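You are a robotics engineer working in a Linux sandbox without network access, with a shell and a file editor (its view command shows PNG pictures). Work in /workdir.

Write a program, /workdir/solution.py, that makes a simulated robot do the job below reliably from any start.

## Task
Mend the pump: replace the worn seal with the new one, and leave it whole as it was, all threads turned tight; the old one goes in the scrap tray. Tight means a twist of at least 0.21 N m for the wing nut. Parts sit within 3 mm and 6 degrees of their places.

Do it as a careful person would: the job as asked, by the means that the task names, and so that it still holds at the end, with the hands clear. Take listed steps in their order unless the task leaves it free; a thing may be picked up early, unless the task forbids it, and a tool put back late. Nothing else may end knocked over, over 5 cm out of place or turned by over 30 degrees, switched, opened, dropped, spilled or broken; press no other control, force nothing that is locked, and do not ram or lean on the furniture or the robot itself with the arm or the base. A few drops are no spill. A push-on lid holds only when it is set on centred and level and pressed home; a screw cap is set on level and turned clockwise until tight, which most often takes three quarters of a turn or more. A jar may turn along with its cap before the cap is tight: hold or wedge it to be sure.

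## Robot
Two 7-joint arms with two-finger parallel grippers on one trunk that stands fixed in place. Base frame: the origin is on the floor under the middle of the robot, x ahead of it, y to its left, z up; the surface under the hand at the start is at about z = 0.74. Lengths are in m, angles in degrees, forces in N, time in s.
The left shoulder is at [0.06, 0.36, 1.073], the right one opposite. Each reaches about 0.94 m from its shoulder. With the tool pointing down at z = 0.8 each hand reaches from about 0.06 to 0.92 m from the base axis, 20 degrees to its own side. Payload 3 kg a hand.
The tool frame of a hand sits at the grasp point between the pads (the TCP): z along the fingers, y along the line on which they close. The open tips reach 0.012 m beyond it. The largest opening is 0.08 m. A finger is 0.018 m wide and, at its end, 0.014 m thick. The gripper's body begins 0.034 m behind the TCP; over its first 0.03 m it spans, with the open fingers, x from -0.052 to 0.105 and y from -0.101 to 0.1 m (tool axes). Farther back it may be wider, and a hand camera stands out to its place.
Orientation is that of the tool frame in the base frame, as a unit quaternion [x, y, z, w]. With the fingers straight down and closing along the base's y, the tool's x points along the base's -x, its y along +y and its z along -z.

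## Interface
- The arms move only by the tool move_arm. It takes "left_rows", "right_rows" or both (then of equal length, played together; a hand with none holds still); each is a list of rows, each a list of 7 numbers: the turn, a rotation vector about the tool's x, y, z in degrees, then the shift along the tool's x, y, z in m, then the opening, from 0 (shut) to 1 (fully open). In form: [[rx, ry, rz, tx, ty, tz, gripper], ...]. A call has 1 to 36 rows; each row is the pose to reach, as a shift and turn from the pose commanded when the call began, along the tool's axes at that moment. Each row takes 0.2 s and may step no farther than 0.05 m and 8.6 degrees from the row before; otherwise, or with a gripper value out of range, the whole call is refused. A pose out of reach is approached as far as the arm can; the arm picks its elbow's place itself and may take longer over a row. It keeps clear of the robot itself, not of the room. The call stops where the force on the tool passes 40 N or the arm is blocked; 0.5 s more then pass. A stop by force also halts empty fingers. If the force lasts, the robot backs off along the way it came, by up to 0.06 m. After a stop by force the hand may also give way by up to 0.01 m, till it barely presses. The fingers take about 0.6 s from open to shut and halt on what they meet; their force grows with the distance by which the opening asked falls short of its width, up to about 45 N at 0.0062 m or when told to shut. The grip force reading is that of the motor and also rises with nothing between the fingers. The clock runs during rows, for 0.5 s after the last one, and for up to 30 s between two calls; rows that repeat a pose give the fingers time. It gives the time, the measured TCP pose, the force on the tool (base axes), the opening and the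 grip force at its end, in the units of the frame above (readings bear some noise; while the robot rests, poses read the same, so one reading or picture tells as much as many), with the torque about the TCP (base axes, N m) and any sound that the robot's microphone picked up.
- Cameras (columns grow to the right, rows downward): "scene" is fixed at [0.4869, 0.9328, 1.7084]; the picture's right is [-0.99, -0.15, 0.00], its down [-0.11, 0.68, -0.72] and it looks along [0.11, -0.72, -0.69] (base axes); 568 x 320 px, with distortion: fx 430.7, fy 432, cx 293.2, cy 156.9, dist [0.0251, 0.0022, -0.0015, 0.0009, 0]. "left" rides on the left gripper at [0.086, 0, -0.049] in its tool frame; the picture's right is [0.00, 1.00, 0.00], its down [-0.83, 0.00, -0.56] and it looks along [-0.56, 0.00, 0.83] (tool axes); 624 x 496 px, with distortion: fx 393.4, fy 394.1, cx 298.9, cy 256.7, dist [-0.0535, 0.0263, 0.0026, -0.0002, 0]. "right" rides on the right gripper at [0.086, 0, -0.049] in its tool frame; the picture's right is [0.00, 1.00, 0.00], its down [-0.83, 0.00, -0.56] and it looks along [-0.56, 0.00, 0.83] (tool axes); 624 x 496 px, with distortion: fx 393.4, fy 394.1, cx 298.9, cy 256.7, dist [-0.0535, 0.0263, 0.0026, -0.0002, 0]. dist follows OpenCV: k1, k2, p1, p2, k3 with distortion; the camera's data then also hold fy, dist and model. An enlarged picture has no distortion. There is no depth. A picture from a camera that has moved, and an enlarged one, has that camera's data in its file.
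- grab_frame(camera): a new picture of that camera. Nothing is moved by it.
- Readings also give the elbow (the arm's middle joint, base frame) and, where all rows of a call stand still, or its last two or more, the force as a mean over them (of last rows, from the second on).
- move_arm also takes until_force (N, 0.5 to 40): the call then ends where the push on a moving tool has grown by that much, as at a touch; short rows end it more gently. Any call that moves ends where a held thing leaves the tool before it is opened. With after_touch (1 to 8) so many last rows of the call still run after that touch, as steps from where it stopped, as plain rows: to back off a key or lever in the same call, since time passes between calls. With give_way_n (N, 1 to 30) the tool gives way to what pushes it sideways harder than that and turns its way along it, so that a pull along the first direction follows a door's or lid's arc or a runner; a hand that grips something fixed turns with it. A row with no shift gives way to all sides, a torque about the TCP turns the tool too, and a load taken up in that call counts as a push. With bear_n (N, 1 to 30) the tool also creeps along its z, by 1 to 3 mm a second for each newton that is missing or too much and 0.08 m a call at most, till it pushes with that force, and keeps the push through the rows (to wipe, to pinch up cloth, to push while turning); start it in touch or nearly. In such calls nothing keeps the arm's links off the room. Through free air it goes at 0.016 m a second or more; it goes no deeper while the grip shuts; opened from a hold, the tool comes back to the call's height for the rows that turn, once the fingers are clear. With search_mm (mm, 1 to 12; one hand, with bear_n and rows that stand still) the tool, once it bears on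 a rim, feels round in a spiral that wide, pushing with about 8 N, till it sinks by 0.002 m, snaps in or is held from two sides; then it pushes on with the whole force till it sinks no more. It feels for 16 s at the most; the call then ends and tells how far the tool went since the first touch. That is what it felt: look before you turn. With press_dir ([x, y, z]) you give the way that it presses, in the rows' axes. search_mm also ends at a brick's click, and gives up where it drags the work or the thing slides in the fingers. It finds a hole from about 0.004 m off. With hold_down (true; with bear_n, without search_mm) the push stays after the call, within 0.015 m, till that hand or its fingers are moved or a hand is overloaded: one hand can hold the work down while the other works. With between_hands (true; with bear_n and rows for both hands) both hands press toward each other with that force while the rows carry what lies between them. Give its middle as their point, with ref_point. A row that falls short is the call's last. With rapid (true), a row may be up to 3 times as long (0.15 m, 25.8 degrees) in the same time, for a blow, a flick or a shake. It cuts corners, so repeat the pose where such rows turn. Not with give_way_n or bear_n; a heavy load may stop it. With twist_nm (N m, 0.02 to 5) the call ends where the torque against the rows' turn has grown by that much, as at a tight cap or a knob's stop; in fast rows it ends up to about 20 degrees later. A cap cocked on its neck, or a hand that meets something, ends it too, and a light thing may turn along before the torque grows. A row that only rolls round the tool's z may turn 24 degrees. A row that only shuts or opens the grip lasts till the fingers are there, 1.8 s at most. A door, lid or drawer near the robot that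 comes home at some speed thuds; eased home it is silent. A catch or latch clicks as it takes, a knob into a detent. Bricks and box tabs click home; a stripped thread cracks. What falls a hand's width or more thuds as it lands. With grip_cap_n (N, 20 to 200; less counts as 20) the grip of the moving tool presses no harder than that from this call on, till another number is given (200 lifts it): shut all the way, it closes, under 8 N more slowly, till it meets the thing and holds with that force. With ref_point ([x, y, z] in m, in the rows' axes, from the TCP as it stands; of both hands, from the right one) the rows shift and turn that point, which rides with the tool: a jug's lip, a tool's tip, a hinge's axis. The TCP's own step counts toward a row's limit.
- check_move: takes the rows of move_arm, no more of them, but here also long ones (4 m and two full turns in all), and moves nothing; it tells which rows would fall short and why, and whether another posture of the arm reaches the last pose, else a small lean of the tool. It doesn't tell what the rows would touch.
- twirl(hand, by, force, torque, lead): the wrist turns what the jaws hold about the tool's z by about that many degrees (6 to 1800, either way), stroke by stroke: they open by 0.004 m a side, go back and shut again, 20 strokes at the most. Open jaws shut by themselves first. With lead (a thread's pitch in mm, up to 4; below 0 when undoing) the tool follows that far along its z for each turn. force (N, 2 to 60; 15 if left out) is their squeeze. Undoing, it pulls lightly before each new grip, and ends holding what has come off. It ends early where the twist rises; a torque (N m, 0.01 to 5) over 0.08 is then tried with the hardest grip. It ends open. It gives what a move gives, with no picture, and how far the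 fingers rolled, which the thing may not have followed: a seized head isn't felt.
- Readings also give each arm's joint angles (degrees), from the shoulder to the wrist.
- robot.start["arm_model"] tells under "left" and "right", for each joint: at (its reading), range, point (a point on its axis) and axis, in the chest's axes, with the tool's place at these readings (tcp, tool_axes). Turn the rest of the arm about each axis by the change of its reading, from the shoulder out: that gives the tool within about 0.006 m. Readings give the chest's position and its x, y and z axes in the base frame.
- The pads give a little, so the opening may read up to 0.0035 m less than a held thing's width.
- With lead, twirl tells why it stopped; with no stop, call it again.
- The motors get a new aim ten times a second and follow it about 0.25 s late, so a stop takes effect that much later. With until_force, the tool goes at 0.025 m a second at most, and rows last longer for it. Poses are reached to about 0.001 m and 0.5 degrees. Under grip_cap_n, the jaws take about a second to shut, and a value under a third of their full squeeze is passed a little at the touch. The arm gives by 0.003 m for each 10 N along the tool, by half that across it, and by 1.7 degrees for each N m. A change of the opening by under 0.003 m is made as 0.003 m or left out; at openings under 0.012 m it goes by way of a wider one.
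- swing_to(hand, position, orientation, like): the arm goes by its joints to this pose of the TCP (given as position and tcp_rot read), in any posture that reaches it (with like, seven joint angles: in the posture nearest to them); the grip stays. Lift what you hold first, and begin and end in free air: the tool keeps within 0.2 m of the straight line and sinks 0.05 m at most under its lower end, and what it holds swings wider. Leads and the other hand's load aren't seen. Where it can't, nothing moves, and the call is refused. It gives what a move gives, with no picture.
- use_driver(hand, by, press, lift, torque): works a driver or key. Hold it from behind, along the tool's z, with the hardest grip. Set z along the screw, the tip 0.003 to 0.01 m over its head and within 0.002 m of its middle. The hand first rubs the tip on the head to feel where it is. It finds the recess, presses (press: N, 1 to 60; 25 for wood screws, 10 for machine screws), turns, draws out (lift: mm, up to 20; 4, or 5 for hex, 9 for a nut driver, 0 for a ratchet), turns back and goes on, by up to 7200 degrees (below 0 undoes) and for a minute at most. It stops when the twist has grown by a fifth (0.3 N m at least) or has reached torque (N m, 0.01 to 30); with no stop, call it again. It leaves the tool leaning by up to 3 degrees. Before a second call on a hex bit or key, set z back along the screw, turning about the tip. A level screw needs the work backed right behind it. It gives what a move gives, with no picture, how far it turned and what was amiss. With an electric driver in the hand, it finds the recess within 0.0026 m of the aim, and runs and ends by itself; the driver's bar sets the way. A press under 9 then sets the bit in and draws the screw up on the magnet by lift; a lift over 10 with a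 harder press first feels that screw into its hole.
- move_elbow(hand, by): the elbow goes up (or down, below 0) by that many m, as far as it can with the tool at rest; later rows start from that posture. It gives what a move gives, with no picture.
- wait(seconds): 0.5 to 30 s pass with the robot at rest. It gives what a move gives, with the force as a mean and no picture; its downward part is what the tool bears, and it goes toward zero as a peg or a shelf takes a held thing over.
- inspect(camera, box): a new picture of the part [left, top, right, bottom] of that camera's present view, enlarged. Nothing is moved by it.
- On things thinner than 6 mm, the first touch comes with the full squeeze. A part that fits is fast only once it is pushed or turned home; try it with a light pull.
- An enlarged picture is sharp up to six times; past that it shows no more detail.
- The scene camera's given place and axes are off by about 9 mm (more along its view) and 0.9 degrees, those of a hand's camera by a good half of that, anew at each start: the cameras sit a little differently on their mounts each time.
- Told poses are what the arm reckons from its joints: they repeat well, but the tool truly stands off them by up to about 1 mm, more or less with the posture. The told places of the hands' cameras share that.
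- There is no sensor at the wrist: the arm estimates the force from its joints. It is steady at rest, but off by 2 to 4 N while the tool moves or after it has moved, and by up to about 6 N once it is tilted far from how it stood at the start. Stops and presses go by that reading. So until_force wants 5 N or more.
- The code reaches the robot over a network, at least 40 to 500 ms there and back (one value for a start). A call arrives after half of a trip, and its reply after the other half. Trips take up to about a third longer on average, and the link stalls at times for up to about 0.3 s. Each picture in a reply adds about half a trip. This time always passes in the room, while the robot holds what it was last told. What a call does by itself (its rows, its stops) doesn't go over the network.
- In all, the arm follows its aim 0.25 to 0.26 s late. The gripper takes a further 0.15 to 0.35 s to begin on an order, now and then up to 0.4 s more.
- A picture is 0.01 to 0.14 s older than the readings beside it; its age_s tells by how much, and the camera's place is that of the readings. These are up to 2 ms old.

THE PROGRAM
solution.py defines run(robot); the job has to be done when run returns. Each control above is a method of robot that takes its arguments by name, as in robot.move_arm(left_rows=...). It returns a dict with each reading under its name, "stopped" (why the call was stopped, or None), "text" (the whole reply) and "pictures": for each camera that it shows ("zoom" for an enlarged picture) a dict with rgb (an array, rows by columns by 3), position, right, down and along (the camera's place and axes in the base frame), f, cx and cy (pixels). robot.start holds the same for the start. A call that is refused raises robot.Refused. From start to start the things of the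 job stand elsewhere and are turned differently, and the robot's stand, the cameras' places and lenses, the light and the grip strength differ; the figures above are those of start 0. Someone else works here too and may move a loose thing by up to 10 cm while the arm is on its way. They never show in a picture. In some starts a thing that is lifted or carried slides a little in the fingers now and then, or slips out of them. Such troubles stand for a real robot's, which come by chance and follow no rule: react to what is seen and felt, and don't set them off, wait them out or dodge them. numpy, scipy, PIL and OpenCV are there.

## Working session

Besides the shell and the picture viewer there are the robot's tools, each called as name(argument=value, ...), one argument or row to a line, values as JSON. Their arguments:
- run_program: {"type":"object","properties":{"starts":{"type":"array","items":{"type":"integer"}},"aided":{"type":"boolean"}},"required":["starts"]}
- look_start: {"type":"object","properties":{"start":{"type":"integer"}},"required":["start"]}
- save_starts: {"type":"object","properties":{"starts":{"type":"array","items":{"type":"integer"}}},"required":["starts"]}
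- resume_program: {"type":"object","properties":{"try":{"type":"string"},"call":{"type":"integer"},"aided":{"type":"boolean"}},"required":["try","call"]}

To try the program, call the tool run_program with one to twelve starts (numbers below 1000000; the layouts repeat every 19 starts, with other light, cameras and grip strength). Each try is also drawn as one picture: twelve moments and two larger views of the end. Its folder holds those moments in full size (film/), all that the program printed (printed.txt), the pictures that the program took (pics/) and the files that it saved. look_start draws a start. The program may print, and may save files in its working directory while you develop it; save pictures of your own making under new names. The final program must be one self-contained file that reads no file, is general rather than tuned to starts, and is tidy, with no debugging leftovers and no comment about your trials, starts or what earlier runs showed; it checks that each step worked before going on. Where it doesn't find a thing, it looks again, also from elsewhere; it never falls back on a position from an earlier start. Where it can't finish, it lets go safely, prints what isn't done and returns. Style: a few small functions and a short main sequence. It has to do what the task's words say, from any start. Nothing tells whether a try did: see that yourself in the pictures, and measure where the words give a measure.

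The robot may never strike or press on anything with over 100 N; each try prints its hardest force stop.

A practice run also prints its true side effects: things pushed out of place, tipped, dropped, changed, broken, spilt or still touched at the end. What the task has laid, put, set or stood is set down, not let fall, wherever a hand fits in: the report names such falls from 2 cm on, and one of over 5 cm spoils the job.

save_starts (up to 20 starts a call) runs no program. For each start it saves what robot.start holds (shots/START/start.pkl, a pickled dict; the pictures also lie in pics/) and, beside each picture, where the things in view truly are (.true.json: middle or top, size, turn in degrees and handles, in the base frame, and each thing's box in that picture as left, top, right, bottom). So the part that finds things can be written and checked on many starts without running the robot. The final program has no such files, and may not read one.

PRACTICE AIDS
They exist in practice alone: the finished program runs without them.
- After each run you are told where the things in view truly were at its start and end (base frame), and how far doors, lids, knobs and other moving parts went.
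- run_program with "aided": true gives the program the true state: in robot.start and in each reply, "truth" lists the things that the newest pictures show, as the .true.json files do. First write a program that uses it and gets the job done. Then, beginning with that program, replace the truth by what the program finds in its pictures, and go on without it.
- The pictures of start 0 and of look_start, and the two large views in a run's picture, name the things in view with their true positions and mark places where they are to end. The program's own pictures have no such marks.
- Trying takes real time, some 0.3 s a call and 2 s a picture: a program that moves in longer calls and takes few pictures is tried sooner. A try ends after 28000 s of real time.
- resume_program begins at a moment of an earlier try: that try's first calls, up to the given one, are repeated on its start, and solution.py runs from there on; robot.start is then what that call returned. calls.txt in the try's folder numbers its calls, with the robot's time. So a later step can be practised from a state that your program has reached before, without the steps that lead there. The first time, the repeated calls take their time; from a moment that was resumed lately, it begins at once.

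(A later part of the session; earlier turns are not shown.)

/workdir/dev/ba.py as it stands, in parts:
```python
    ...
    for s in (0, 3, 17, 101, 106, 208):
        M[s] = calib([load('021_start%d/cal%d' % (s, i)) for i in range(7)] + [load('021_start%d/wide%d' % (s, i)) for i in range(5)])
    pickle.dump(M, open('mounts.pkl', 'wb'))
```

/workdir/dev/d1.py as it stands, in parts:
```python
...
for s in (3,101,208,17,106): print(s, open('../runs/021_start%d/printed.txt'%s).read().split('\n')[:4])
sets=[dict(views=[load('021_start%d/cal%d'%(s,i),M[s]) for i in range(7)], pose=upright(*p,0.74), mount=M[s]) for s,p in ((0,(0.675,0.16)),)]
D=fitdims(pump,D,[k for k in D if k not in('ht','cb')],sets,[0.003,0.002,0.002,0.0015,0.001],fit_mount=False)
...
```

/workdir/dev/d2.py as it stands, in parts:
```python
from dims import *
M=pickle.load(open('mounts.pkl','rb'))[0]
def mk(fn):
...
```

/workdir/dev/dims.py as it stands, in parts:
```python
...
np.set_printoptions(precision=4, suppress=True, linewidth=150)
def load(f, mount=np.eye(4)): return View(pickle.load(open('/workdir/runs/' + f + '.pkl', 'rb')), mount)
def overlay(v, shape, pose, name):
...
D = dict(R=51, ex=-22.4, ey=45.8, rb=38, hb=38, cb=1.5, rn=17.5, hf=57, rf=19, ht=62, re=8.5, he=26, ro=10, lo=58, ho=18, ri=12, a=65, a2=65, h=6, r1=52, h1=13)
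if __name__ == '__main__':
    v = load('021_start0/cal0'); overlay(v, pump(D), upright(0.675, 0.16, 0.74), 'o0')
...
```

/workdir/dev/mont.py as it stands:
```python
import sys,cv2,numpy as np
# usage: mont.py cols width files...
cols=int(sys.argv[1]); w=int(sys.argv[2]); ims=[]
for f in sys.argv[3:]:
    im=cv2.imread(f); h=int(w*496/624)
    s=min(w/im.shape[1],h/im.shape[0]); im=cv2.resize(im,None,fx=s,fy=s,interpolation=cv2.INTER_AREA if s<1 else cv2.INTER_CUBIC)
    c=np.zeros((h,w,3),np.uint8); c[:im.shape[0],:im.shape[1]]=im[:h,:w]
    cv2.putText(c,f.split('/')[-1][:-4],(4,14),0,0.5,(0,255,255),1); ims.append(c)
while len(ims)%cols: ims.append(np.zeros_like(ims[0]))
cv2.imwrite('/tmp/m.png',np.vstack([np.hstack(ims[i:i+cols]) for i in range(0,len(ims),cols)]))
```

View /tmp/m.png

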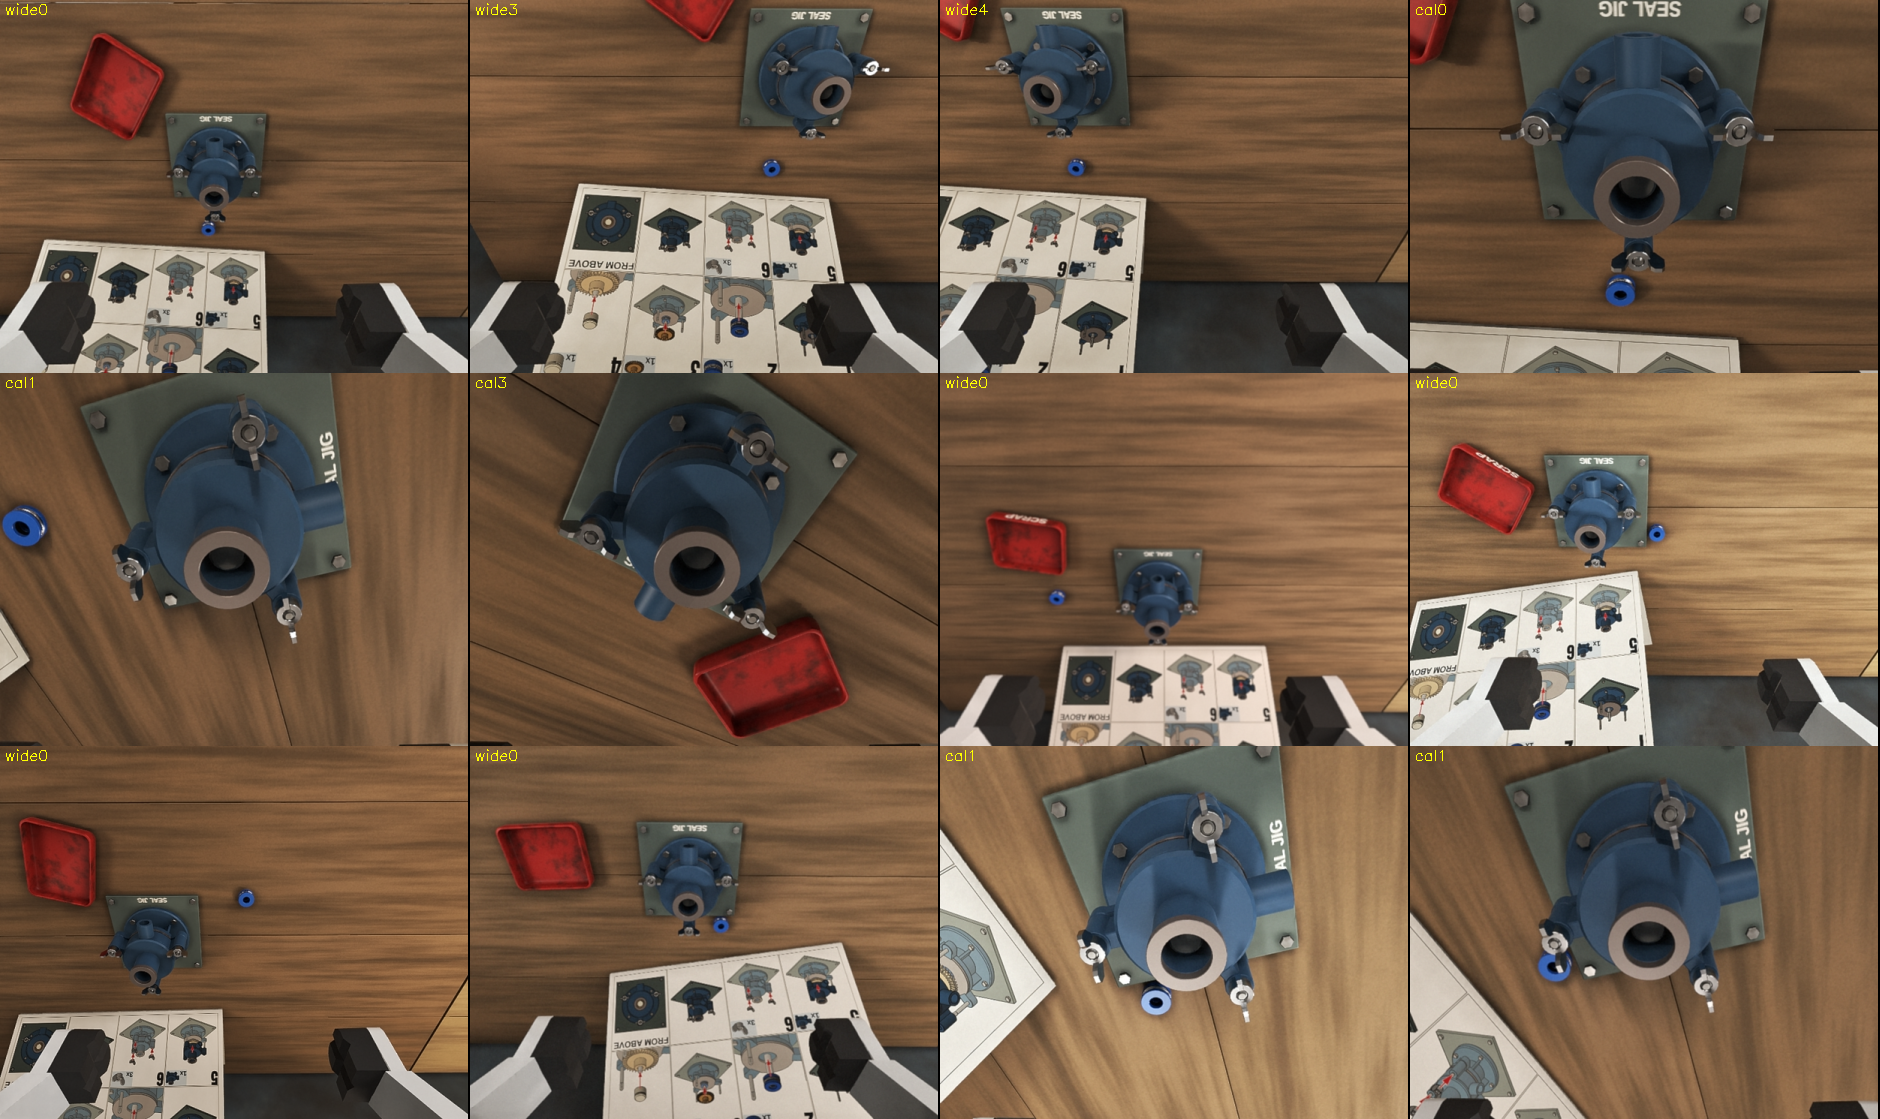

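```bash
cd /workdir; ls runs/022_start0/pics | head; cat runs/022_start0/pics/$(ls runs/022_start0/pics | grep json | tail -1); python3 -c "
import pickle
for f in ['021_start0/cal0','021_start0/wide0','022_start0/nut0']:
    p=pickle.load(open('runs/'+f+'.pkl','rb')); print({k:(v.shape if k=='rgb' else v) for k,v in p.items()})
s=pickle.load(open('shots/0/start.pkl','rb')); print(s.keys()); print({k:(v.shape if k=='rgb' else v) for k,v in s['pictures']['left'].items()})
"; head -20 runs/022_start0/calls.txt; sed -n 1,40p runs/016_start0/printed.txt; sed -n '/^def run/,$p' runs/016_start0/solution.py; sed -n '/^def run/,$p' runs/010_start0/solution.py
```

```text
160_zoom.json
160_zoom.png
162_zoom.json
162_zoom.png
164_zoom.json
164_zoom.png
168_zoom.json
168_zoom.png
174_zoom.json
174_zoom.png
{"position": [0.4506, -0.1756, 0.8264], "right": [-1.0, -0.0033, -0.0021], "down": [-0.0013, -0.2473, 0.9689], "along": [-0.0036, 0.9689, 0.2473], "f": 601.2, "cx": 310.0, "cy": 259.9, "age_s": 0.046}{'position': array([0.5898, 0.1602, 1.0089]), 'right': array([-5.e-04,  1.e+00, -6.e-04]), 'down': array([8.263e-01, 7.000e-04, 5.633e-01]), 'along': array([ 5.633e-01, -3.000e-04, -8.263e-01]), 'f': 531.7, 'cx': 310.2, 'cy': 328.5, 'age_s': 0.024, 'rgb': (497, 624, 3)}
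{'position': array([0.4646, 0.1202, 1.1486]), 'right': array([-6.e-04,  1.e+00, -8.e-04]), 'down': array([0.8265, 0.0009, 0.5629]), 'along': array([ 5.629e-01, -4.000e-04, -8.265e-01]), 'f': 381.4, 'cx': 298.7, 'cy': 258.8, 'age_s': 0.02, 'rgb': (497, 624, 3)}
{'position': array([0.5163, 0.3316, 0.8875]), 'right': array([0.0026, 1.    , 0.0055]), 'down': array([ 0.827 , -0.0052,  0.5622]), 'along': array([ 0.5622,  0.0031, -0.827 ]), 'f': 1898.9, 'cx': 313.8, 'cy': 794.5, 'age_s': 0.031, 'rgb': (497, 624, 3)}
dict_keys(['stopped', 'text', 'clock', 'left_position', 'left_tcp_rot', 'left_wrist_force', 'left_wrist_torque', 'left_finger_gap', 'left_finger_force', 'left_joint angles', 'left_elbow', 'right_position', 'right_tcp_rot', 'right_wrist_force', 'right_wrist_torque', 'right_finger_gap', 'right_finger_force', 'right_joint angles', 'right_elbow', 'chest position', 'chest axes', 'pictures', 'arm_model'])
{'position': array([0.4662, 0.292 , 1.177 ]), 'right': array([-6.e-04,  1.e+00, -4.e-04]), 'down': array([8.264e-01, 6.000e-04, 5.631e-01]), 'along': array([ 0.5631,  0.    , -0.8264]), 'f': 393.4, 'cx': 298.9, 'cy': 256.7, 'fy': 394.1, 'dist': array([-0.0535,  0.0263,  0.0026, -0.0002,  0.    ]), 'model': 'radial', 'age_s': 0.044, 'rgb': (496, 624, 3)}
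1 3.1 s move_arm
2 7.3 s move_arm
3 14.0 s move_arm
4 20.6 s move_arm
5 27.2 s move_arm
6 33.6 s move_arm
7 40.3 s move_arm
8 47.0 s move_arm
9 53.5 s move_arm
10 60.1 s move_arm
11 66.8 s move_arm
12 73.4 s move_arm
13 80.1 s move_arm
14 86.8 s move_arm
15 88.6 s move_arm
16 91.8 s move_arm
17 93.2 s move_arm
18 95.2 s move_arm
19 96.6 s move_arm
20 98.2 s move_arm
stroke 0 [0.6535 0.2065 0.8392] cmdz 0.8381 yaw -90.5 [-0.2 -0.2  3.1] Tz 0.24 gap 0.0109  
  pull [0.6535 0.2065 0.8392] cmdz 0.8421 yaw -90.3 [ 3.3 -1.1 -5.5] Tz 0.21 gap 0.0109  
stroke 1 [0.6534 0.2056 0.8387] cmdz 0.8376 yaw -90.3 [-0.7 -2.5  0.4] Tz 0.08 gap 0.0109  
  pull [0.6534 0.2056 0.8387] cmdz 0.8416 yaw -90.2 [ 2.7 -3.1 -7. ] Tz 0.09 gap 0.0109  
stroke 11 [0.6534 0.2056 0.8332] cmdz 0.8326 yaw -90.2 [ 1.8 -2.1  2.3] Tz 0.22 gap 0.0109  
stroke 12 [0.6535 0.2064 0.8336] cmdz 0.8336 yaw 72.4 [-0.8  0.4 -0.1] Tz 0.2 gap 0.0109  stopped in row 3 (left hand): the torque grew by the amount asked; the commanded pose is n
  TRUTH  wing nut [0.62, 0.331, 0.748] yaw 0.0 tilt 0 z [0.74, 0.757]; wing nut [0.653, 0.206, 0.826] yaw 75.0 tilt 0 z [0.818, 0.835]; wing nut [0.561, 0.331, 0.748] yaw 0.0 tilt 0 z [0.74, 0.757]
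more [0.6535 0.2064 0.8336] cmdz 0.8331 yaw 70.9 [-1.9  0.3  1.3] Tz 0.32 gap 0.0109  
more [0.6535 0.2063 0.8336] cmdz 0.8331 yaw 68.7 [-1.8  0.8  2. ] Tz 0.36 gap 0.0109  
more [0.6535 0.2062 0.8336] cmdz 0.8331 yaw 67.0 [-1.4  0.3  3.4] Tz 0.41 gap 0.0109  
more [0.6536 0.2063 0.8335] cmdz 0.8331 yaw 64.8 [-2.  -0.4  3.1] Tz 0.45 gap 0.0113  
more [0.6536 0.2065 0.8335] cmdz 0.8331 yaw 62.9 [-3.3  0.   4. ] Tz 0.41 gap 0.0113  
more [0.6537 0.2066 0.8335] cmdz 0.8331 yaw 60.8 [-1.6  1.4  3.5] Tz 0.41 gap 0.0117  
  TRUTH tight wing nut [0.62, 0.331, 0.748] yaw 0.0 tilt 0 z [0.74, 0.757]; wing nut [0.653, 0.206, 0.826] yaw 73.0 tilt 0 z [0.818, 0.835]; wing nut [0.561, 0.331, 0.748] yaw 0.0 tilt 0 z [0.74, 0.757]
def run(robot):
    L = Hand(robot, 'left'); L.yaw = 90; L.R = down(90); L.g = 0
    P = lambda z: [0.6537, 0.2061, z]
    z = 0.8396
    for k in range(16):
        path(L, [(P(z - 0.001 - 0.0005 * i / 8), 90 - 22.5 * i, 0) for i in range(1, 9)], twist_nm=0.35)
        z -= 0.0005
        if k < 2 or k > 10: say(L, 'stroke %d' % k)
        if L.last['stopped']:
            truth(robot, ['nut'])
            break
        if k < 2:
            goy(L, P(z + 0.003), hold=1); say(L, '  pull')
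        path(L, [(P(z), -90, 0), (P(z), -90, 0.25), (P(z + 0.018), -90, 0.25)] + [(P(z + 0.018), -90 + 22.5 * i, 0.25) for i in range(1, 9)]
             + [(P(z + 0.018), 90, 0.25), (P(z), 90, 0.25), (P(z), 90, 0.25), (P(z), 90, 0)])
    for k in range(6):
        goy(L, P(z), yaw=L.yaw - 2); say(L, 'more')
    truth(robot, ['nut'], tag='tight')
def run(robot):
    L = Hand(robot, 'left'); L.yaw = 0
    R = Hand(robot, 'right')
    c = np.array([0.6757, 0.160, 0.0])
    L.p = c + [0, 0, 0.871]; L.R = down(0); L.g = 0.4
    q = np.array([0.50, 0.1605, 0.0])
    goy(L, q + [0, 0, 0.87])
    goy(L, q + [0, 0, 0.785]); goy(L, q + [0, 0, 0.7755], step=0.005)
    goy(L, g=0); L.show()
    goy(L, q + [0, 0, 0.90])
    m = np.array([0.45, 0.0, 0.92])
    L.go(m, Rot.from_euler('x', -90, degrees=True) * down(-90)); L.show(); print(L.get('joint angles'), L.get('elbow'))
    R.go(m + [0, -0.12, 0], Rot.from_euler('x', 90, degrees=True) * down(90), 0.6); R.show(); print(R.get('joint angles'), R.get('elbow'))
    truth(robot, ['impeller', 'seal'], cam='right', tag='h0')
    save('hs', robot.grab_frame(camera='scene')['pictures']['scene'])
    R.go(m + [0, -0.045, 0]); R.go(m + [0, -0.0365, 0], step=0.003); R.show()
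    R.go(g=0); R.show()
    truth(robot, ['impeller', 'seal'], cam='right', tag='h1')
    for k in range(8):
        R.go(R.p + [0, -0.002, 0]); R.show('pull'); print('      L', R.last['left_position'], R.last['left_wrist_force'])
    R.go(m + [0, -0.12, 0])
    truth(robot, ['impeller', 'seal'], cam='right', tag='h2')
    R.go([0.6, -0.05, 0.88], down(0)); R.yaw = 0
    goy(R, [0.723, 0.007, 0.88]); goy(R, [0.723, 0.007, 0.77]); goy(R, [0.723, 0.007, 0.75], step=0.002, until_force=5); R.show('tray')
    goy(R, g=0.4); goy(R, [0.723, 0.007, 0.88])
    truth(robot, ['seal', 'tray'], cam='right', tag='h3')
    goy(R, [0.5, -0.3, 0.95])
    L.go(q + [0, 0, 0.90], down(0))
    goy(L, q + [0, 0, 0.77]); goy(L, q + [0, 0, 0.75], step=0.002, until_force=5); L.show('imp down')
    goy(L, g=0.4); goy(L, q + [0, 0, 0.88])
    s = np.array([0.571, -0.064, 0])
    goy(L, s + [0, 0, 0.88], g=0.5); goy(L, s + [0, 0, 0.77]); goy(L, s + [0, 0, 0.7575], step=0.005)
    goy(L, g=0); L.show('seal')
    truth(robot, ['seal'], tag='h4')
    goy(L, s + [0, 0, 0.86]); goy(L, c + [0, 0, 0.86], hold=1); L.show()
    truth(robot, ['seal'], tag='h5')
```

```bash
cd /workdir/dev; cat > p1_vision.py <<'EOF'
"""Replace the worn seal of a small pump.

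Every thing on the bench is a set of convex solids. Their edges are fitted to the pictures of the
hand cameras, and the same solids tell where a hand has room. The hand cameras are calibrated on
the pump. Shapes are given in mm, everything else in m and degrees.
"""
from dataclasses import dataclass, replace
from itertools import product

import cv2
import numpy as np
from scipy.optimize import least_squares
from scipy.spatial import ConvexHull
from scipy.spatial.transform import Rotation


class Trouble(Exception):
    """A step did not work and cannot be put right."""


# Geometry

def frame(place=(0, 0, 0), turn=(0, 0, 0)):
    """A 4x4 pose from a place and a rotation vector."""
    pose = np.eye(4)
    pose[:3, :3] = Rotation.from_rotvec(turn, degrees=True).as_matrix()
    pose[:3, 3] = place
    return pose


def upright(x=0.0, y=0.0, z=0.0, yaw=0.0):
    return frame((x, y, z), (0, 0, yaw))


def carry(pose, points):
    return np.asarray(points) @ pose[:3, :3].T + pose[:3, 3]


def between(a, b):
    """Pose b in the frame of pose a."""
    return np.linalg.inv(a) @ b


def turn_of(pose):
    return Rotation.from_matrix(pose[:3, :3]).as_rotvec(degrees=True)


def yaw_of(pose):
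    return np.degrees(np.arctan2(pose[1, 0], pose[0, 0]))


def grid(span, step):
    """Level shifts that cover a square."""
    ticks = np.arange(-round(span / step), round(span / step) + 1) * step
    return np.stack(np.meshgrid(ticks, ticks, 0.0), axis=-1).reshape(-1, 3)


def ring(radius, z, x=0.0, y=0.0, sides=32):
    angle = np.arange(sides) * 2 * np.pi / sides
    return np.c_[x + radius * np.cos(angle), y + radius * np.sin(angle), np.full(sides, z)]


def lathe(*profile, **where):
    return np.vstack([ring(radius, z, **where) for radius, z in profile])


def box(xs, ys, zs):
    return np.array(list(product(xs, ys, zs)), float)


class Shape:
    """Convex solids and the rims of holes in them, with points along all their edges."""

    def __init__(self, solids, rims=(), spacing=1.0):
        hulls = [ConvexHull(np.asarray(solid) / 1000) for solid in solids]
        self.faces = [np.unique(hull.equations.round(7), axis=0) for hull in hulls]
        corners = np.vstack([hull.points for hull in hulls])
        self.middle = (corners.min(axis=0) + corners.max(axis=0)) / 2
        self.radius = np.linalg.norm(corners - self.middle, axis=1).max()
        self.corners = corners
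        edges = [edge for hull in hulls for edge in self.hull_edges(hull)]
        for rim in rims:
            edges += [(a, b, (0, 0, 1), (0, 0, 1), True) for a, b in zip(rim / 1000, np.roll(rim, 1, 0) / 1000)]
        rows = []
        for a, b, left, right, sharp in edges:
            length = np.linalg.norm(b - a)
            count = max(1, round(length * 1000 / spacing))
            rows += [[*(a + (b - a) * (k + 0.5) / count), *(b - a) / length, *left, *right, sharp]
                     for k in range(count)]
        self.edges = np.array(rows)

    @staticmethod
    def hull_edges(hull):
        for i, neighbours in enumerate(hull.neighbors):
            for k, j in enumerate(neighbours):
                left, right = hull.equations[i, :3], hull.equations[j, :3]
                if i < j and left @ right < 0.9999:
                    a, b = hull.points[np.delete(hull.simplices[i], k)]
                    yield a, b, left, right, left @ right < 0.85

    def distance(self, points):
        """How far points lie outside the solids, at least."""
        return np.min([(points @ faces[:, :3].T + faces[:, 3]).max(axis=-1) for faces in self.faces], axis=0)

    def hides(self, points, eye):
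        hidden = np.zeros(len(points), bool)
        for faces in self.faces:
            start = points @ faces[:, :3].T + faces[:, 3] + 0.0001
            change = (eye - points) @ faces[:, :3].T + 1e-12
            cross = -start / change
            hidden |= np.where(change < 0, cross, 0).max(axis=1) < np.where(change > 0, cross, 1).min(axis=1)
        return hidden

    def outline(self, eye):
        """The edge points that show from a place, and the directions of their edges."""
        points, along, left, right, sharp = np.split(self.edges, [3, 6, 9, 12], axis=1)
        left, right = ((eye - points) * left).sum(axis=1) > 0, ((eye - points) * right).sum(axis=1) > 0
        shown = (left != right) | (left & (sharp[:, 0] > 0))
        shown[shown] = ~self.hides(points[shown], eye)
        return points[shown], along[shown]


# The things

STUDS = [(51 * np.cos(angle), 51 * np.sin(angle)) for angle in np.radians([115, -115, 0])]
JIG = ([box((-71.5, 71.5), (-71.5, 71.5), (0, 5.5)), lathe((54, 5.5), (54, 14)), lathe((37.6, 41), (37.6, 52)),
        lathe((4.5, 49), (4.5, 81), sides=12), lathe((3.5, 81), (3.5, 91), sides=12)]
       + [lathe((8.6, 42), (8.6, 52), x=x, y=y, sides=20) for x, y in STUDS]
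       + [lathe((2.8, 52), (2.8, 88), x=x, y=y, sides=10) for x, y in STUDS])
CASING = ([lathe((37.8, 0), (37.8, 24.5), (36.3, 26)), lathe((17, 26), (17, 56)), lathe((18.5, 56), (18.5, 62)),
           lathe((10.7, -30), (10.7, -57.7), sides=20)[:, ::-1] + (0, 0, 12)]
          + [lathe((8.3, 0), (8.3, 26.3), x=x, y=y, sides=20) for x, y in STUDS])
WING = np.array([(x, y, z) for x, z in [(5, 1), (12, 6), (14.8, 11), (13.2, 17), (9.1, 17), (5, 10)]
                 for y in (-1.4, 1.4)])
WHOLE_PUMP = Shape(JIG + [solid + (0, 0, 52) for solid in CASING]
                   + [lathe((6.6, 78), (6.6, 87), x=x, y=y, sides=16) for x, y in STUDS], [ring(11.8, 114)], 2.5)
BLUE, RED, PALE, ANY = (-1, 0, 1), (1, -1, 0), (-2.5, 0, 2.5), (0, 0, 0)


@dataclass(eq=False)
class Thing:
    name: str
    shape: Shape
    tint: tuple = ANY       # weights of log red, green and blue that set it off from the bench
    patch: tuple = ()       # points of it that have this tint
    symmetry: float = 0     # the least turn that leaves it as it was; 0 where it is round
    grip: float = 0.0       # height of the TCP over its foot
    width: float = 0.0      # finger gap when it is held
    seat: np.ndarray = None  # its pose in the pump's frame
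    pose: np.ndarray = None


def make_things():
    seal = Shape([lathe((12, 0), (12, 14))], [ring(5.3, 14)])
    nut = Shape([lathe((6.6, 0), (6.6, 9), sides=24), WING, WING * (-1, 1, 1)], [ring(3.3, 9, sides=24)], 0.6)
    walls = [box((-50, 50), (42, 45), (0, 22)), box((52, 55), (-40, 40), (0, 22))]
    things = [
        Thing('pump', Shape(JIG, [ring(12, 52)], 2.5), BLUE, ring(28, 78, sides=8), 360),
        Thing('leaflet', Shape([np.vstack([box((0, 193), (-210, 210), (0,)), box((141,), (-210, 210), (265,))])],
                               spacing=8), PALE, box((5,), (-190, -60, 60, 190), (9,)), 360),
        Thing('tray', Shape(walls + [wall * (-1, -1, 1) for wall in walls], spacing=3), RED,
              box((-35, 35), (-25, 25), (12,)), 180),
        Thing('casing', Shape(CASING, [ring(11.8, 62)] + [ring(3.5, 26.3, x, y, 12) for x, y in STUDS], 2),
              BLUE, ring(28, 26, sides=8), 360, 0.050, 0.034, upright(z=0.052)),
        Thing('retainer', Shape([lathe((9, 0), (9, 11.9), (7.6, 13))]), PALE, ring(4, 13, sides=4),
              0, 0.0145, 0.0172, upright(z=0.0815)),
        Thing('impeller', Shape([lathe((21.5, 0), (21.5, 6.4)), lathe((9.3, 6.4), (9.3, 18.4))],
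                                [ring(28.8, 6, sides=36), ring(5.3, 18.4, sides=6)]),
              symmetry=60, grip=0.0215, width=0.018, seat=upright(z=0.063)),
        Thing('worn seal', seal, grip=0.0155, width=0.023, seat=upright(z=0.049)),
        Thing('new seal', seal, BLUE, ring(9, 14, sides=6), 0, 0.0155, 0.0225, upright(z=0.049))]
    things += [Thing(f'wing nut {n + 1}', nut, symmetry=180, grip=0.014, width=0.011,
                     seat=upright(x / 1000, y / 1000, 0.078)) for n, (x, y) in enumerate(STUDS)]
    return {thing.name: thing for thing in things}


# Seeing

class View:
    """An enlarged picture, with the correction of its camera's place and the things that block it."""

    def __init__(self, picture, mount=np.eye(4), blockers=()):
        self.told = frame(picture['position'], Rotation.from_matrix(
            np.c_[picture['right'], picture['down'], picture['along']]).as_rotvec(degrees=True))
        self.mount, self.blockers = mount, blockers
        self.f, self.centre = picture['f'], np.array([picture['cx'], picture['cy']])
        self.log = np.log(np.asarray(picture['rgb'], np.float32) + 12)

    def eye(self, pose):
        return between(pose, self.told @ self.mount)[:3, 3]

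    def project(self, points, pose=np.eye(4)):
        seen = carry(between(self.told @ self.mount, pose), points)
        return self.centre + self.f * seen[..., :2] / np.maximum(seen[..., 2:], 0.01)

    def scale(self, shape, pose):
        """Pixels to a metre at a thing."""
        return self.f / max(0.03, carry(between(self.told @ self.mount, pose), shape.middle)[2])

    def shows(self, points, pose=np.eye(4)):
        pixels = self.project(points, pose)
        shown = np.all((pixels > 3) & (pixels < np.array(self.log.shape[1::-1]) - 4), axis=-1)
        for other in self.blockers:
            shown[shown] = ~other.shape.hides(carry(between(other.pose, pose), points[shown]), self.eye(other.pose))
        return shown

    def outline(self, shape, pose):
        """A shape's edge points with their pixels and the normals of the edges there."""
        points, along = shape.outline(self.eye(pose))
        pixels = self.project(points, pose)
        step = self.project(points + 1e-4 * along, pose) - pixels
        return points, pixels, step[:, ::-1] * (1, -1) / (np.linalg.norm(step, axis=1, keepdims=True) + 1e-9)

    def directions(self, blur):
        """For each pixel the doubled angle of its edge, as a vector that is short where there is none."""
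        image = cv2.GaussianBlur(self.log, (0, 0), max(1.0, blur))
        dy, dx = (slope * max(1.0, blur) for slope in np.gradient(image, axis=(0, 1)))
        field = np.dstack([(dx * dx - dy * dy).sum(axis=2), (2 * dx * dy).sum(axis=2)])
        return field / ((dx * dx + dy * dy).sum(axis=2, keepdims=True) + 0.003)

    def match(self, shape, pose, reach):
        """Pair a shape's edge points with edges of the picture within reach."""
        points, pixels, normals = self.outline(shape, pose)
        shown = self.shows(points, pose)
        points, pixels, normals = points[shown], pixels[shown], normals[shown]
        reach = max(2.0, reach * self.scale(shape, pose))
        blur, offsets = max(0.8, reach / 8), np.linspace(-reach, reach, 33)
        image = cv2.GaussianBlur(self.log, (0, 0), blur)
        ahead, behind = (sample(image, pixels[:, None] + (offsets[:, None] + shift) * normals[:, None])
                         for shift in (blur, -blur))
        contrast = np.linalg.norm(ahead - behind, axis=2)
        inner = contrast[:, 1:-1]
        strength = ((inner >= contrast[:, :-2]) & (inner > contrast[:, 2:])) * inner / (inner + 0.15)
        each, best = np.arange(len(points)), (strength * np.exp(-1.5 * (offsets[1:-1] / reach) ** 2)).argmax(axis=1)
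        before, at, after = (contrast[each, best + k] for k in range(3))
        fine = np.clip(0.5 * (before - after) / np.minimum(before - 2 * at + after, -1e-6), -1, 1)
        return points, pixels + (offsets[best + 1] + fine * reach / 16)[:, None] * normals, normals, strength[each, best]

    def agreement(self, shape, pose):
        """How well the picture's edges run along those of a shape: 0 by chance, 1 at best."""
        points, pixels, normals = self.outline(shape, pose)
        shown = self.shows(points, pose)
        field = self.directions(0.00015 * self.scale(shape, pose))
        return (sample(field, pixels[shown]) * doubled(normals[shown])).sum() / max(shown.sum(), len(shown) / 4, 1)


def sample(image, pixels):
    flat = np.asarray(pixels, np.float32).reshape(-1, 1, 2)
    parts = [cv2.remap(image, flat[k:k + 30000], None, cv2.INTER_LINEAR, borderMode=cv2.BORDER_REPLICATE)
             for k in range(0, len(flat), 30000)]
    return np.concatenate(parts or [image[:0, :1]]).reshape(*np.shape(pixels)[:-1], image.shape[2])


def doubled(normals):
    return np.c_[normals[:, 0] ** 2 - normals[:, 1] ** 2, 2 * normals[:, 0] * normals[:, 1]]


def search(view, thing, span, wood=None):
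    """The pose on a thing's level, within span of where it is thought to be, that suits a picture best."""
    step = min(thing.shape.radius / 16, span / 6)
    shifts = grid(span, step)
    shifts = shifts[view.shows(carry(thing.pose, thing.shape.middle) + shifts)]
    field = view.directions(0.6 * step * view.scale(thing.shape, thing.pose))
    field = np.pad(field[1:-1, 1:-1], ((1, 1), (1, 1), (0, 0)))
    best = (0.0, thing.pose)
    for turn in np.arange(0, thing.symmetry or 1, 7.5):
        pose, left = thing.pose @ upright(yaw=turn), shifts
        if wood is not None and len(thing.patch):
            colours = sample(view.log, view.project(carry(pose, thing.patch / 1000) + left[:, None]))
            left = left[np.median((colours - wood) @ thing.tint, axis=1) > 0.45]
        tiles = np.round(left / 0.07) @ (1, 1000, 0)
        for tile in np.unique(tiles):
            some = left[tiles == tile]
            points, _, normals = view.outline(thing.shape, frame(some.mean(axis=0)) @ pose)
            points, normals = points[::len(points) // 90 + 1], normals[::len(points) // 90 + 1]
            scores = (sample(field, view.project(carry(pose, points) + some[:, None])) * doubled(normals)).sum(2).mean(1)
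            if scores.max() > best[0]:
                best = (scores.max(), frame(some[scores.argmax()]) @ pose)
    return best


def adjust(views, shape, matches, pose, reach, free, calibrate):
    """Move a pose along its free axes, and the camera on its mount if asked, till matched edges meet."""
    mount, sizes = views[0].mount, [view.scale(shape, pose) * reach / 4 for view in views]

    def apply(steps):
        change = np.zeros(6)
        change[list(free)] = steps[:len(free)]
        for view in views if calibrate else ():
            view.mount = mount @ frame(steps[-6:-3] / 1000, steps[-3:])
        return pose @ frame(change[:3] / 1000, change[3:])

    def misfit(steps):
        moved = apply(steps)
        errors = np.concatenate([((view.project(points, moved) - targets) * normals).sum(axis=1) / size
                                 for view, size, (points, targets, normals, _) in zip(views, sizes, matches)])
        weights = np.concatenate([match[3] for match in matches])
        return np.r_[weights * np.sign(errors) * np.sqrt(np.log1p(errors ** 2)), 0.02 * steps]

    return apply(least_squares(misfit, np.zeros(len(free) + 6 * calibrate), max_nfev=15, diff_step=1e-4).x)


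def fit(views, shape, pose, reach, free=(0, 1, 5), calibrate=False):
    """Draw a pose onto the edges in the pictures, from a first reach down to a quarter of it."""
    for share in (1, 0.7, 0.5, 0.35, 0.25):
        matches = [view.match(shape, pose, reach * share) for view in views]
        pose = adjust(views, shape, matches, pose, reach * share, free, calibrate)
    return pose
EOF
cat > t1.py <<'EOF'
import pickle,sys,time,json,glob
exec(open('p1_vision.py').read())
np.set_printoptions(precision=4, suppress=True, linewidth=150)
def load(f, mount=np.eye(4), **k): return View(pickle.load(open('/workdir/runs/' + f + '.pkl', 'rb')), mount, **k)
def overlay(v, items, name):
    im = cv2.resize((np.exp(v.log)-12).round().clip(0,255).astype(np.uint8)[:, :, ::-1].copy(), None, fx=2, fy=2, interpolation=cv2.INTER_CUBIC)
    for shape, pose in items:
        pts, px, _ = v.outline(shape, pose)
        for p in px[v.shows(pts,pose)]: cv2.circle(im, (int((p[0] * 2 + 0.5) * 16), int((p[1] * 2 + .5) * 16)), 24, (0, 255, 0), -1, cv2.LINE_AA, 4)
    cv2.imwrite('/tmp/' + name + '.png', im)
if __name__=='__main__':
  M=pickle.load(open('mounts.pkl','rb'))
  for s in (0,3,17,101,106,208):
    t=time.time()
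    T=make_things()
    W=[load('021_start%d/wide%d'%(s,i)) for i in range(5)]; C=[load('021_start%d/cal%d'%(s,i)) for i in range(7)]
    wood=np.median(W[0].log.reshape(-1,3),axis=0)
    pump=replace(T['pump'],shape=WHOLE_PUMP,pose=upright(.65,.1,.74))
    sc,pump.pose=search(W[0],pump,0.35,wood); print(s,'coarse',round(sc,2),pump.pose[:3,3],yaw_of(pump.pose),time.time()-t)
    V=C+[W[0],W[3],W[4]]
    found=[search(v,replace(pump,symmetry=0),0.025) for v in V]; print(np.round([f[0] for f in found],2),time.time()-t)
    ms=[v.match(WHOLE_PUMP,f[1],0.004) for v,f in zip(V,found)]
    pose=adjust(V,WHOLE_PUMP,ms,pump.pose,0.02,(0,1,5),True)
    print(pose[:3,3],yaw_of(pose),V[0].mount[:3,3]*1000,turn_of(V[0].mount))
    pose=fit(V,WHOLE_PUMP,pose,0.004,calibrate=True)
    print(pose[:3,3],yaw_of(pose),V[0].mount[:3,3]*1000,turn_of(V[0].mount),'sift',M[s][:3,3]*1000,turn_of(M[s]))
    print(np.round([v.agreement(WHOLE_PUMP,pose) for v in V],2),time.time()-t)
    pickle.dump((V[0].mount,pose),open('/tmp/cal%d.pkl'%s,'wb'))
EOF
python3 t1.py
```

```text
0 coarse 0.46 [0.6645 0.1653 0.74  ] -90.00000000000001 12.036418199539185
[0.35 0.34 0.31 0.36 0.35 0.3  0.37 0.45 0.5  0.4 ] 12.53045654296875
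[0.676  0.1602 0.74  ] -90.0522235643993 [-0.5205  5.4031  7.8308] [-0.2247 -0.5375 -0.2434]
[0.6763 0.1599 0.74  ] -90.17321854462155 [-0.2858  4.0741 10.2734] [-0.2777 -0.6373  0.0209] sift [-0.334   3.9838 10.2169] [-0.2734 -0.6338 -0.0299]
[0.39 0.45 0.42 0.42 0.43 0.35 0.41 0.46 0.46 0.48] 14.156672239303589
3 coarse 0.48 [0.6718 0.1073 0.74  ] 0.0 20.39639449119568
[0.44 0.53 0.51 0.45 0.43 0.54 0.56 0.45 0.5  0.53] 20.85589075088501
[0.6759 0.1106 0.74  ] -0.03977535405379112 [3.2874 5.0906 5.8753] [ 0.131  -0.109  -0.0839]
[0.6759 0.1107 0.74  ] -0.07783066870224231 [3.0407 4.6852 7.0751] [ 0.2026 -0.1093 -0.2086] sift [2.8759 4.5394 6.7599] [ 0.2303 -0.0918 -0.1968]
[0.54 0.6  0.62 0.61 0.59 0.55 0.59 0.57 0.61 0.6 ] 22.477306842803955
17 coarse 0.47 [0.7733 0.1073 0.74  ] 0.0 9.05437183380127
[0.49 0.57 0.5  0.37 0.4  0.47 0.5  0.43 0.63 0.54] 9.519616603851318
[0.7743 0.1099 0.74  ] 0.039455710891222844 [ 1.2569 -1.4246  3.1694] [-0.183  -0.0717 -0.2017]
[0.7742 0.1103 0.74  ] 0.04765025237905684 [ 0.9011 -3.2564  5.0091] [-0.3466 -0.0179 -0.1519] sift [ 1.1173 -7.1373  5.0194] [-0.6277 -0.0546 -0.1402]
[0.57 0.63 0.62 0.62 0.55 0.55 0.6  0.48 0.59 0.57] 11.307658910751343
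101 coarse 0.45 [0.621 0.071 0.74 ] 7.499999999999999 22.785145044326782
[0.39 0.37 0.28 0.39 0.29 0.25 0.32 0.39 0.39 0.34] 23.404255151748657
[0.624  0.0597 0.74  ] 7.451322733722466 [-6.8027  1.773  -3.5509] [-0.0592  0.2481 -0.9704]
[0.624  0.0599 0.74  ] 5.799708006243489 [-6.5782 -0.4314 -4.6776] [-0.2349  0.2166 -0.8958] sift [-5.4609  0.5509 -4.892 ] [ 0.1827 -0.1729 -0.4036]
[0.34 0.3  0.34 0.4  0.39 0.32 0.35 0.32 0.39 0.27] 25.779151439666748
106 coarse 0.49 [0.7225 0.0129 0.74  ] 0.0 19.309165716171265
[0.48 0.45 0.51 0.34 0.42 0.53 0.52 0.54 0.51 0.56] 19.811375856399536
[0.7236 0.0102 0.74  ] 0.03492571184501089 [ 1.489   1.3399 -2.378 ] [0.0663 0.2055 0.2154]
[0.7236 0.0099 0.74  ] 0.037937640371276324 [ 1.6137  1.7547 -3.0621] [0.2821 0.1388 0.2825] sift [ 1.6028  1.1082 -3.0938] [0.2504 0.1314 0.2874]
[0.58 0.62 0.66 0.6  0.63 0.62 0.62 0.59 0.63 0.63] 21.59048104286194
208 coarse 0.45 [0.621  0.1145 0.74  ] 82.5 21.899250507354736
[0.3  0.35 0.3  0.38 0.35 0.27 0.35 0.3  0.36 0.33] 22.405346393585205
[0.6243 0.1098 0.74  ] 83.36321920750744 [-2.3573  6.6443  0.7158] [ 0.453  -0.0534 -0.0723]
[0.6251 0.1097 0.74  ] 85.2748765383587 [-2.1677  5.0421 -2.4966] [-0.0807 -0.0415 -0.329 ] sift [-2.3943  4.594  -2.0367] [-0.0877 -0.0452 -0.3561]
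[0.31 0.33 0.32 0.35 0.37 0.27 0.31 0.34 0.33 0.35] 24.43211603164673
```

```bash
cd /workdir/dev; python3 - <<'EOF'
s=open('p1_vision.py').read()
a=s.index('def search('); b=s.index('def adjust(')
s=s[:a]+'''def search(view, thing, span, wood=None):
    """The pose on a thing's level, within span of where it is thought to be, that suits a picture best."""
    step = min(thing.shape.radius / 14, span / 8)
    shifts = grid(span, step)
    shifts = shifts[view.shows(carry(thing.pose, thing.shape.middle) + shifts)]
    field = view.directions(0.6 * step * view.scale(thing.shape, thing.pose))
    field = np.pad(field[1:-1, 1:-1], ((1, 1), (1, 1), (0, 0)))
    best = (0.0, thing.pose)
    for turn in np.arange(-thing.symmetry / 2, thing.symmetry / 2 + 1, 5):
        pose, left = thing.pose @ upright(yaw=turn), shifts
        if wood is not None and len(thing.patch):
            colours = sample(view.log, view.project(carry(pose, thing.patch / 1000) + left[:, None]))
            left = left[np.median((colours - wood) @ thing.tint, axis=1) > 0.45]
        tiles = np.round(left / 0.1) @ (1, 1000, 0)
        for tile in np.unique(tiles):
            some = left[tiles == tile]
            points, _, normals = view.outline(thing.shape, frame(some.mean(axis=0)) @ pose)
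            stride = len(points) // max(70, 150000 // len(left)) + 1
            pixels = view.project(carry(pose, points[::stride]) + some[:, None])
            scores = (sample(field, pixels) * doubled(normals[::stride])).sum(axis=2).mean(axis=1)
            if scores.max() > best[0]:
                best = (scores.max(), frame(some[scores.argmax()]) @ pose)
    return best


'''+s[b:]
open('p1_vision.py','w').write(s)
s=open('t1.py').read()
s=s.replace("sc,pump.pose=search(W[0],pump,0.35,wood); print(s,'coarse',round(sc,2),pump.pose[:3,3],yaw_of(pump.pose),time.time()-t)",
"sc,pump.pose=search(W[0],replace(pump,symmetry=90),0.35,wood); print(s,'coarse',round(sc,2),pump.pose[:3,3],yaw_of(pump.pose),time.time()-t)\n    sc,pump.pose=search(C[0],pump,0.025); print('  near',round(sc,2),pump.pose[:3,3],yaw_of(pump.pose),time.time()-t, [round(search(C[0],replace(pump,symmetry=10,pose=pump.pose@upright(yaw=a)),0.025)[0],2) for a in (5,90,120,180,-120,-90)])")
open('t1.py','w').write(s)
EOF
python3 t1.py
```

```text
0 coarse 0.46 [0.6666 0.1663 0.74  ] 0.0 4.244387626647949
  near 0.38 [0.6666 0.1632 0.74  ] 0.0 5.910508394241333 [np.float64(0.4), np.float64(0.31), np.float64(0.27), np.float64(0.36), np.float64(0.28), np.float64(0.3)]
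[0.4  0.42 0.41 0.47 0.45 0.44 0.48 0.52 0.58 0.58] 7.1998372077941895
[0.676 0.16  0.74 ] -0.11501117116447243 [-0.5931  5.9536  8.8878] [-0.0244 -0.5823 -0.0485]
[0.6764 0.1599 0.74  ] -0.15236073606918155 [-0.2462  4.0369 10.3082] [-0.2888 -0.6574  0.0416] sift [-0.334   3.9838 10.2169] [-0.2734 -0.6338 -0.0299]
[0.58 0.61 0.63 0.61 0.59 0.54 0.6  0.59 0.61 0.62] 9.034184455871582
3 coarse 0.47 [0.6666 0.1083 0.74  ] 0.0 4.177563905715942
  near 0.43 [0.6697 0.1083 0.74  ] 0.0 5.8315653800964355 [np.float64(0.42), np.float64(0.34), np.float64(0.28), np.float64(0.4), np.float64(0.28), np.float64(0.33)]
[0.42 0.46 0.43 0.45 0.5  0.48 0.47 0.52 0.6  0.58] 7.0640788078308105
[0.6757 0.1106 0.74  ] -0.0743960883654493 [2.7882 4.3583 5.2863] [ 0.0688 -0.0725 -0.1707]
[0.6759 0.1107 0.74  ] -0.07638633065876407 [3.036  4.6812 7.0805] [ 0.2015 -0.1082 -0.2083] sift [2.8759 4.5394 6.7599] [ 0.2303 -0.0918 -0.1968]
[0.54 0.6  0.62 0.61 0.59 0.55 0.59 0.57 0.61 0.6 ] 8.737922430038452
17 coarse 0.42 [0.7744 0.1083 0.74  ] 0.0 2.5759618282318115
  near 0.52 [0.7744 0.1083 0.74  ] 0.0 4.214608907699585 [np.float64(0.52), np.float64(0.42), np.float64(0.3), np.float64(0.45), np.float64(0.35), np.float64(0.46)]
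[0.52 0.56 0.55 0.38 0.37 0.44 0.48 0.48 0.55 0.53] 5.420428991317749
[0.7743 0.1098 0.74  ] 0.012761571371262556 [ 0.8137 -1.0391  3.0033] [-0.0899 -0.0609 -0.1701]
[0.7742 0.1103 0.74  ] 0.027770207583709877 [ 0.9299 -3.2254  5.0189] [-0.338  -0.0276 -0.1366] sift [ 1.1173 -7.1373  5.0194] [-0.6277 -0.0546 -0.1402]
[0.57 0.63 0.62 0.62 0.55 0.55 0.6  0.48 0.59 0.57] 7.182996988296509
101 coarse 0.53 [0.6251 0.0668 0.74  ] 0.0 4.074489593505859
  near 0.56 [0.6251 0.0668 0.74  ] 0.0 5.703492879867554 [np.float64(0.56), np.float64(0.48), np.float64(0.31), np.float64(0.49), np.float64(0.33), np.float64(0.47)]
[0.56 0.5  0.49 0.55 0.42 0.46 0.57 0.57 0.58 0.59] 6.903364419937134
[0.6241 0.0602 0.74  ] 0.322226014072934 [-5.3096  0.697  -3.6314] [ 0.2316 -0.1474 -0.5435]
[0.6241 0.06   0.74  ] 0.06984761982790681 [-5.2414  0.7267 -4.2356] [ 0.1961 -0.2163 -0.4019] sift [-5.4609  0.5509 -4.892 ] [ 0.1827 -0.1729 -0.4036]
[0.62 0.63 0.63 0.65 0.61 0.59 0.65 0.6  0.64 0.63] 8.570025444030762
106 coarse 0.44 [0.7246 0.0088 0.74  ] -9.999999999999998 4.191847801208496
  near 0.47 [0.7246 0.0088 0.74  ] 2.9616007373534124e-16 6.598816394805908 [np.float64(0.47), np.float64(0.44), np.float64(0.27), np.float64(0.42), np.float64(0.28), np.float64(0.42)]
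[0.47 0.54 0.56 0.38 0.44 0.49 0.56 0.56 0.59 0.57] 8.28935980796814
[0.7236 0.0098 0.74  ] 0.02225580800020117 [ 1.6271  1.9174 -2.8167] [0.3188 0.1222 0.2162]
[0.7236 0.0099 0.74  ] 0.03931338330541758 [ 1.6135  1.7606 -3.063 ] [0.283  0.1387 0.2825] sift [ 1.6028  1.1082 -3.0938] [0.2504 0.1314 0.2874]
[0.58 0.62 0.66 0.6  0.63 0.62 0.62 0.59 0.63 0.63] 10.164068460464478
208 coarse 0.41 [0.6168 0.1166 0.74  ] 5.0 4.413305759429932
  near 0.4 [0.62   0.1135 0.74  ] 1.1207920358908964e-16 6.048245429992676 [np.float64(0.41), np.float64(0.35), np.float64(0.27), np.float64(0.38), np.float64(0.29), np.float64(0.34)]
[0.41 0.47 0.47 0.5  0.42 0.39 0.49 0.51 0.61 0.56] 7.268911838531494
[0.6249 0.1096 0.74  ] -0.03947026147320094 [-2.2588  4.8302 -1.0584] [-0.0558 -0.0612 -0.181 ]
[0.6251 0.1097 0.74  ] -0.04021768580682532 [-2.111   4.9743 -2.2132] [-0.1025 -0.0571 -0.3457] sift [-2.3943  4.594  -2.0367] [-0.0877 -0.0452 -0.3561]
[0.56 0.61 0.62 0.61 0.6  0.56 0.63 0.56 0.64 0.61] 8.94338846206665
```

```bash
cd /workdir/dev; cat > t2.py <<'EOF'
from t1 import *
for s in (0,3,17,101,106,208):
    t=time.time(); T=make_things(); mount,pose=pickle.load(open('/tmp/cal%d.pkl'%s,'rb'))
    pump=replace(T['pump'],shape=WHOLE_PUMP,pose=pose); known=[pump]
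    W=[load('021_start%d/wide%d'%(s,i),mount,blockers=known) for i in range(5)]
    wood=np.median(W[0].log.reshape(-1,3),axis=0)
    for name,off,span,reach in (('leaflet',(.15,0),.25,.02),('tray',(0,0),.35,.005),('new seal',(0,0),.3,.002)):
        th=T[name]; th.pose=pose@upright(*off)
        if name=='leaflet': th.symmetry=120
        res=[]
        for v in (W[0],W[3],W[4]):
            sc,p=search(v,th,span,wood); p=fit([v],th.shape,p,reach,(0,1,5) if th.symmetry else (0,1)); res.append((v.agreement(th.shape,p),p))
            print(s,name,'%.2f %.2f'%(sc,res[-1][0]),p[:2,3],'%.1f'%yaw_of(p),'%.1f'%(time.time()-t))
        th.pose=max(res,key=lambda r:r[0])[1]; known.append(th)
    for v in W: v.blockers=[]
    overlay(W[0],[(k.shape,k.pose) for k in known],'w%d'%s); overlay(W[3],[(k.shape,k.pose) for k in known],'x%d'%s)
EOF
python3 t2.py; python3 mont.py 3 620 /tmp/{w,x}{0,3,17,101,106,208}.png
```

```text
0 leaflet 0.52 0.82 [0.8425 0.1306] -11.9 0.9
0 leaflet 0.57 0.87 [0.8407 0.1292] -11.8 1.3
0 leaflet 0.43 0.98 [0.8416 0.131 ] -12.1 1.8
0 tray 0.63 0.57 [0.725  0.0073] -90.5 2.7
0 tray 0.69 0.67 [0.725  0.0077] 90.2 3.4
0 tray 0.55 0.63 [0.7238 0.0098] -87.4 4.0
0 new seal 0.86 0.85 [ 0.5722 -0.0642] -0.2 8.5
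0 new seal 0.38 0.33 [0.6178 0.2206] -0.2 11.3
0 new seal 0.34 0.34 [0.6167 0.2214] -0.2 14.1
3 leaflet 0.50 0.79 [ 0.8654 -0.0069] -4.2 0.6
3 leaflet 0.53 0.75 [ 0.8642 -0.008 ] -3.9 1.3
3 leaflet 0.51 0.97 [ 0.8644 -0.0073] -4.4 1.9
3 tray 0.64 0.58 [ 0.5722 -0.0191] -34.8 2.9
3 tray 0.13 0.09 [ 0.6021 -0.0398] 93.7 3.4
3 tray 0.13 0.25 [ 0.6013 -0.0233] -86.3 3.9
3 new seal 0.82 0.81 [0.8148 0.094 ] -0.1 8.5
3 new seal 0.88 0.89 [0.8154 0.0942] -0.1 11.4
3 new seal 0.88 0.88 [0.8154 0.0943] -0.1 14.1
17 leaflet 0.49 0.97 [0.9385 0.1201] 0.3 0.6
17 leaflet 0.50 0.95 [0.9388 0.1197] 0.6 1.2
17 leaflet 0.53 0.96 [0.939  0.1217] 0.1 1.7
17 tray 0.58 0.50 [ 0.6913 -0.0917] 80.0 2.5
17 tray 0.57 0.57 [ 0.6937 -0.091 ] 76.0 3.3
17 tray 0.17 0.17 [ 0.7003 -0.008 ] -90.6 3.6
17 new seal 0.87 0.86 [ 0.8003 -0.072 ] 0.0 8.1
17 new seal 0.87 0.85 [ 0.8016 -0.0728] 0.0 11.0
17 new seal 0.89 0.88 [ 0.8011 -0.0724] 0.0 13.6
101 leaflet 0.53 0.71 [ 0.7827 -0.0885] 9.9 0.6
101 leaflet 0.57 0.78 [ 0.7826 -0.0893] 9.9 1.1
101 leaflet 0.43 0.69 [ 0.7822 -0.0884] 10.0 1.7
101 tray 0.65 0.53 [ 0.6026 -0.0975] 56.1 2.4
101 tray 0.64 0.66 [ 0.6038 -0.102 ] 55.6 3.2
101 tray 0.35 0.34 [ 0.6048 -0.0827] -35.0 3.9
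101 new seal 0.86 0.86 [0.6688 0.1476] 0.1 7.5
101 new seal 0.74 0.79 [0.6688 0.1473] 0.1 9.8
101 new seal 0.91 0.90 [0.6687 0.1479] 0.1 12.4
106 leaflet 0.46 0.97 [ 0.9151 -0.0916] 1.2 0.4
106 leaflet 0.53 0.77 [ 0.9143 -0.0912] 1.6 0.8
106 leaflet 0.50 0.78 [ 0.9144 -0.0916] 1.6 1.1
106 tray 0.57 0.60 [ 0.5995 -0.1097] -14.2 2.1
106 tray 0.36 0.50 [ 0.6057 -0.1118] -14.7 2.8
106 tray 0.27 0.71 [ 0.5993 -0.1099] -14.3 3.2
106 new seal 0.90 0.90 [0.6556 0.1561] 0.0 7.5
106 new seal 0.89 0.90 [0.6553 0.1563] 0.0 11.4
106 new seal 0.93 0.94 [0.6554 0.1562] 0.0 14.9
208 leaflet 0.56 0.86 [0.7887 0.1658] 10.2 0.5
208 leaflet 0.52 0.99 [0.789  0.1649] 10.3 1.0
208 leaflet 0.50 0.80 [0.788  0.1662] 10.1 1.4
208 tray 0.67 0.57 [ 0.6    -0.0884] -87.2 2.1
208 tray 0.62 0.59 [ 0.6001 -0.0882] 92.5 2.7
208 tray 0.25 0.24 [ 0.6108 -0.0596] -65.1 3.1
208 new seal 0.86 0.84 [0.7123 0.1607] -0.0 6.7
208 new seal 0.59 0.66 [0.7123 0.1606] -0.0 9.4
208 new seal 0.88 0.89 [0.7126 0.1603] -0.0 12.0
```

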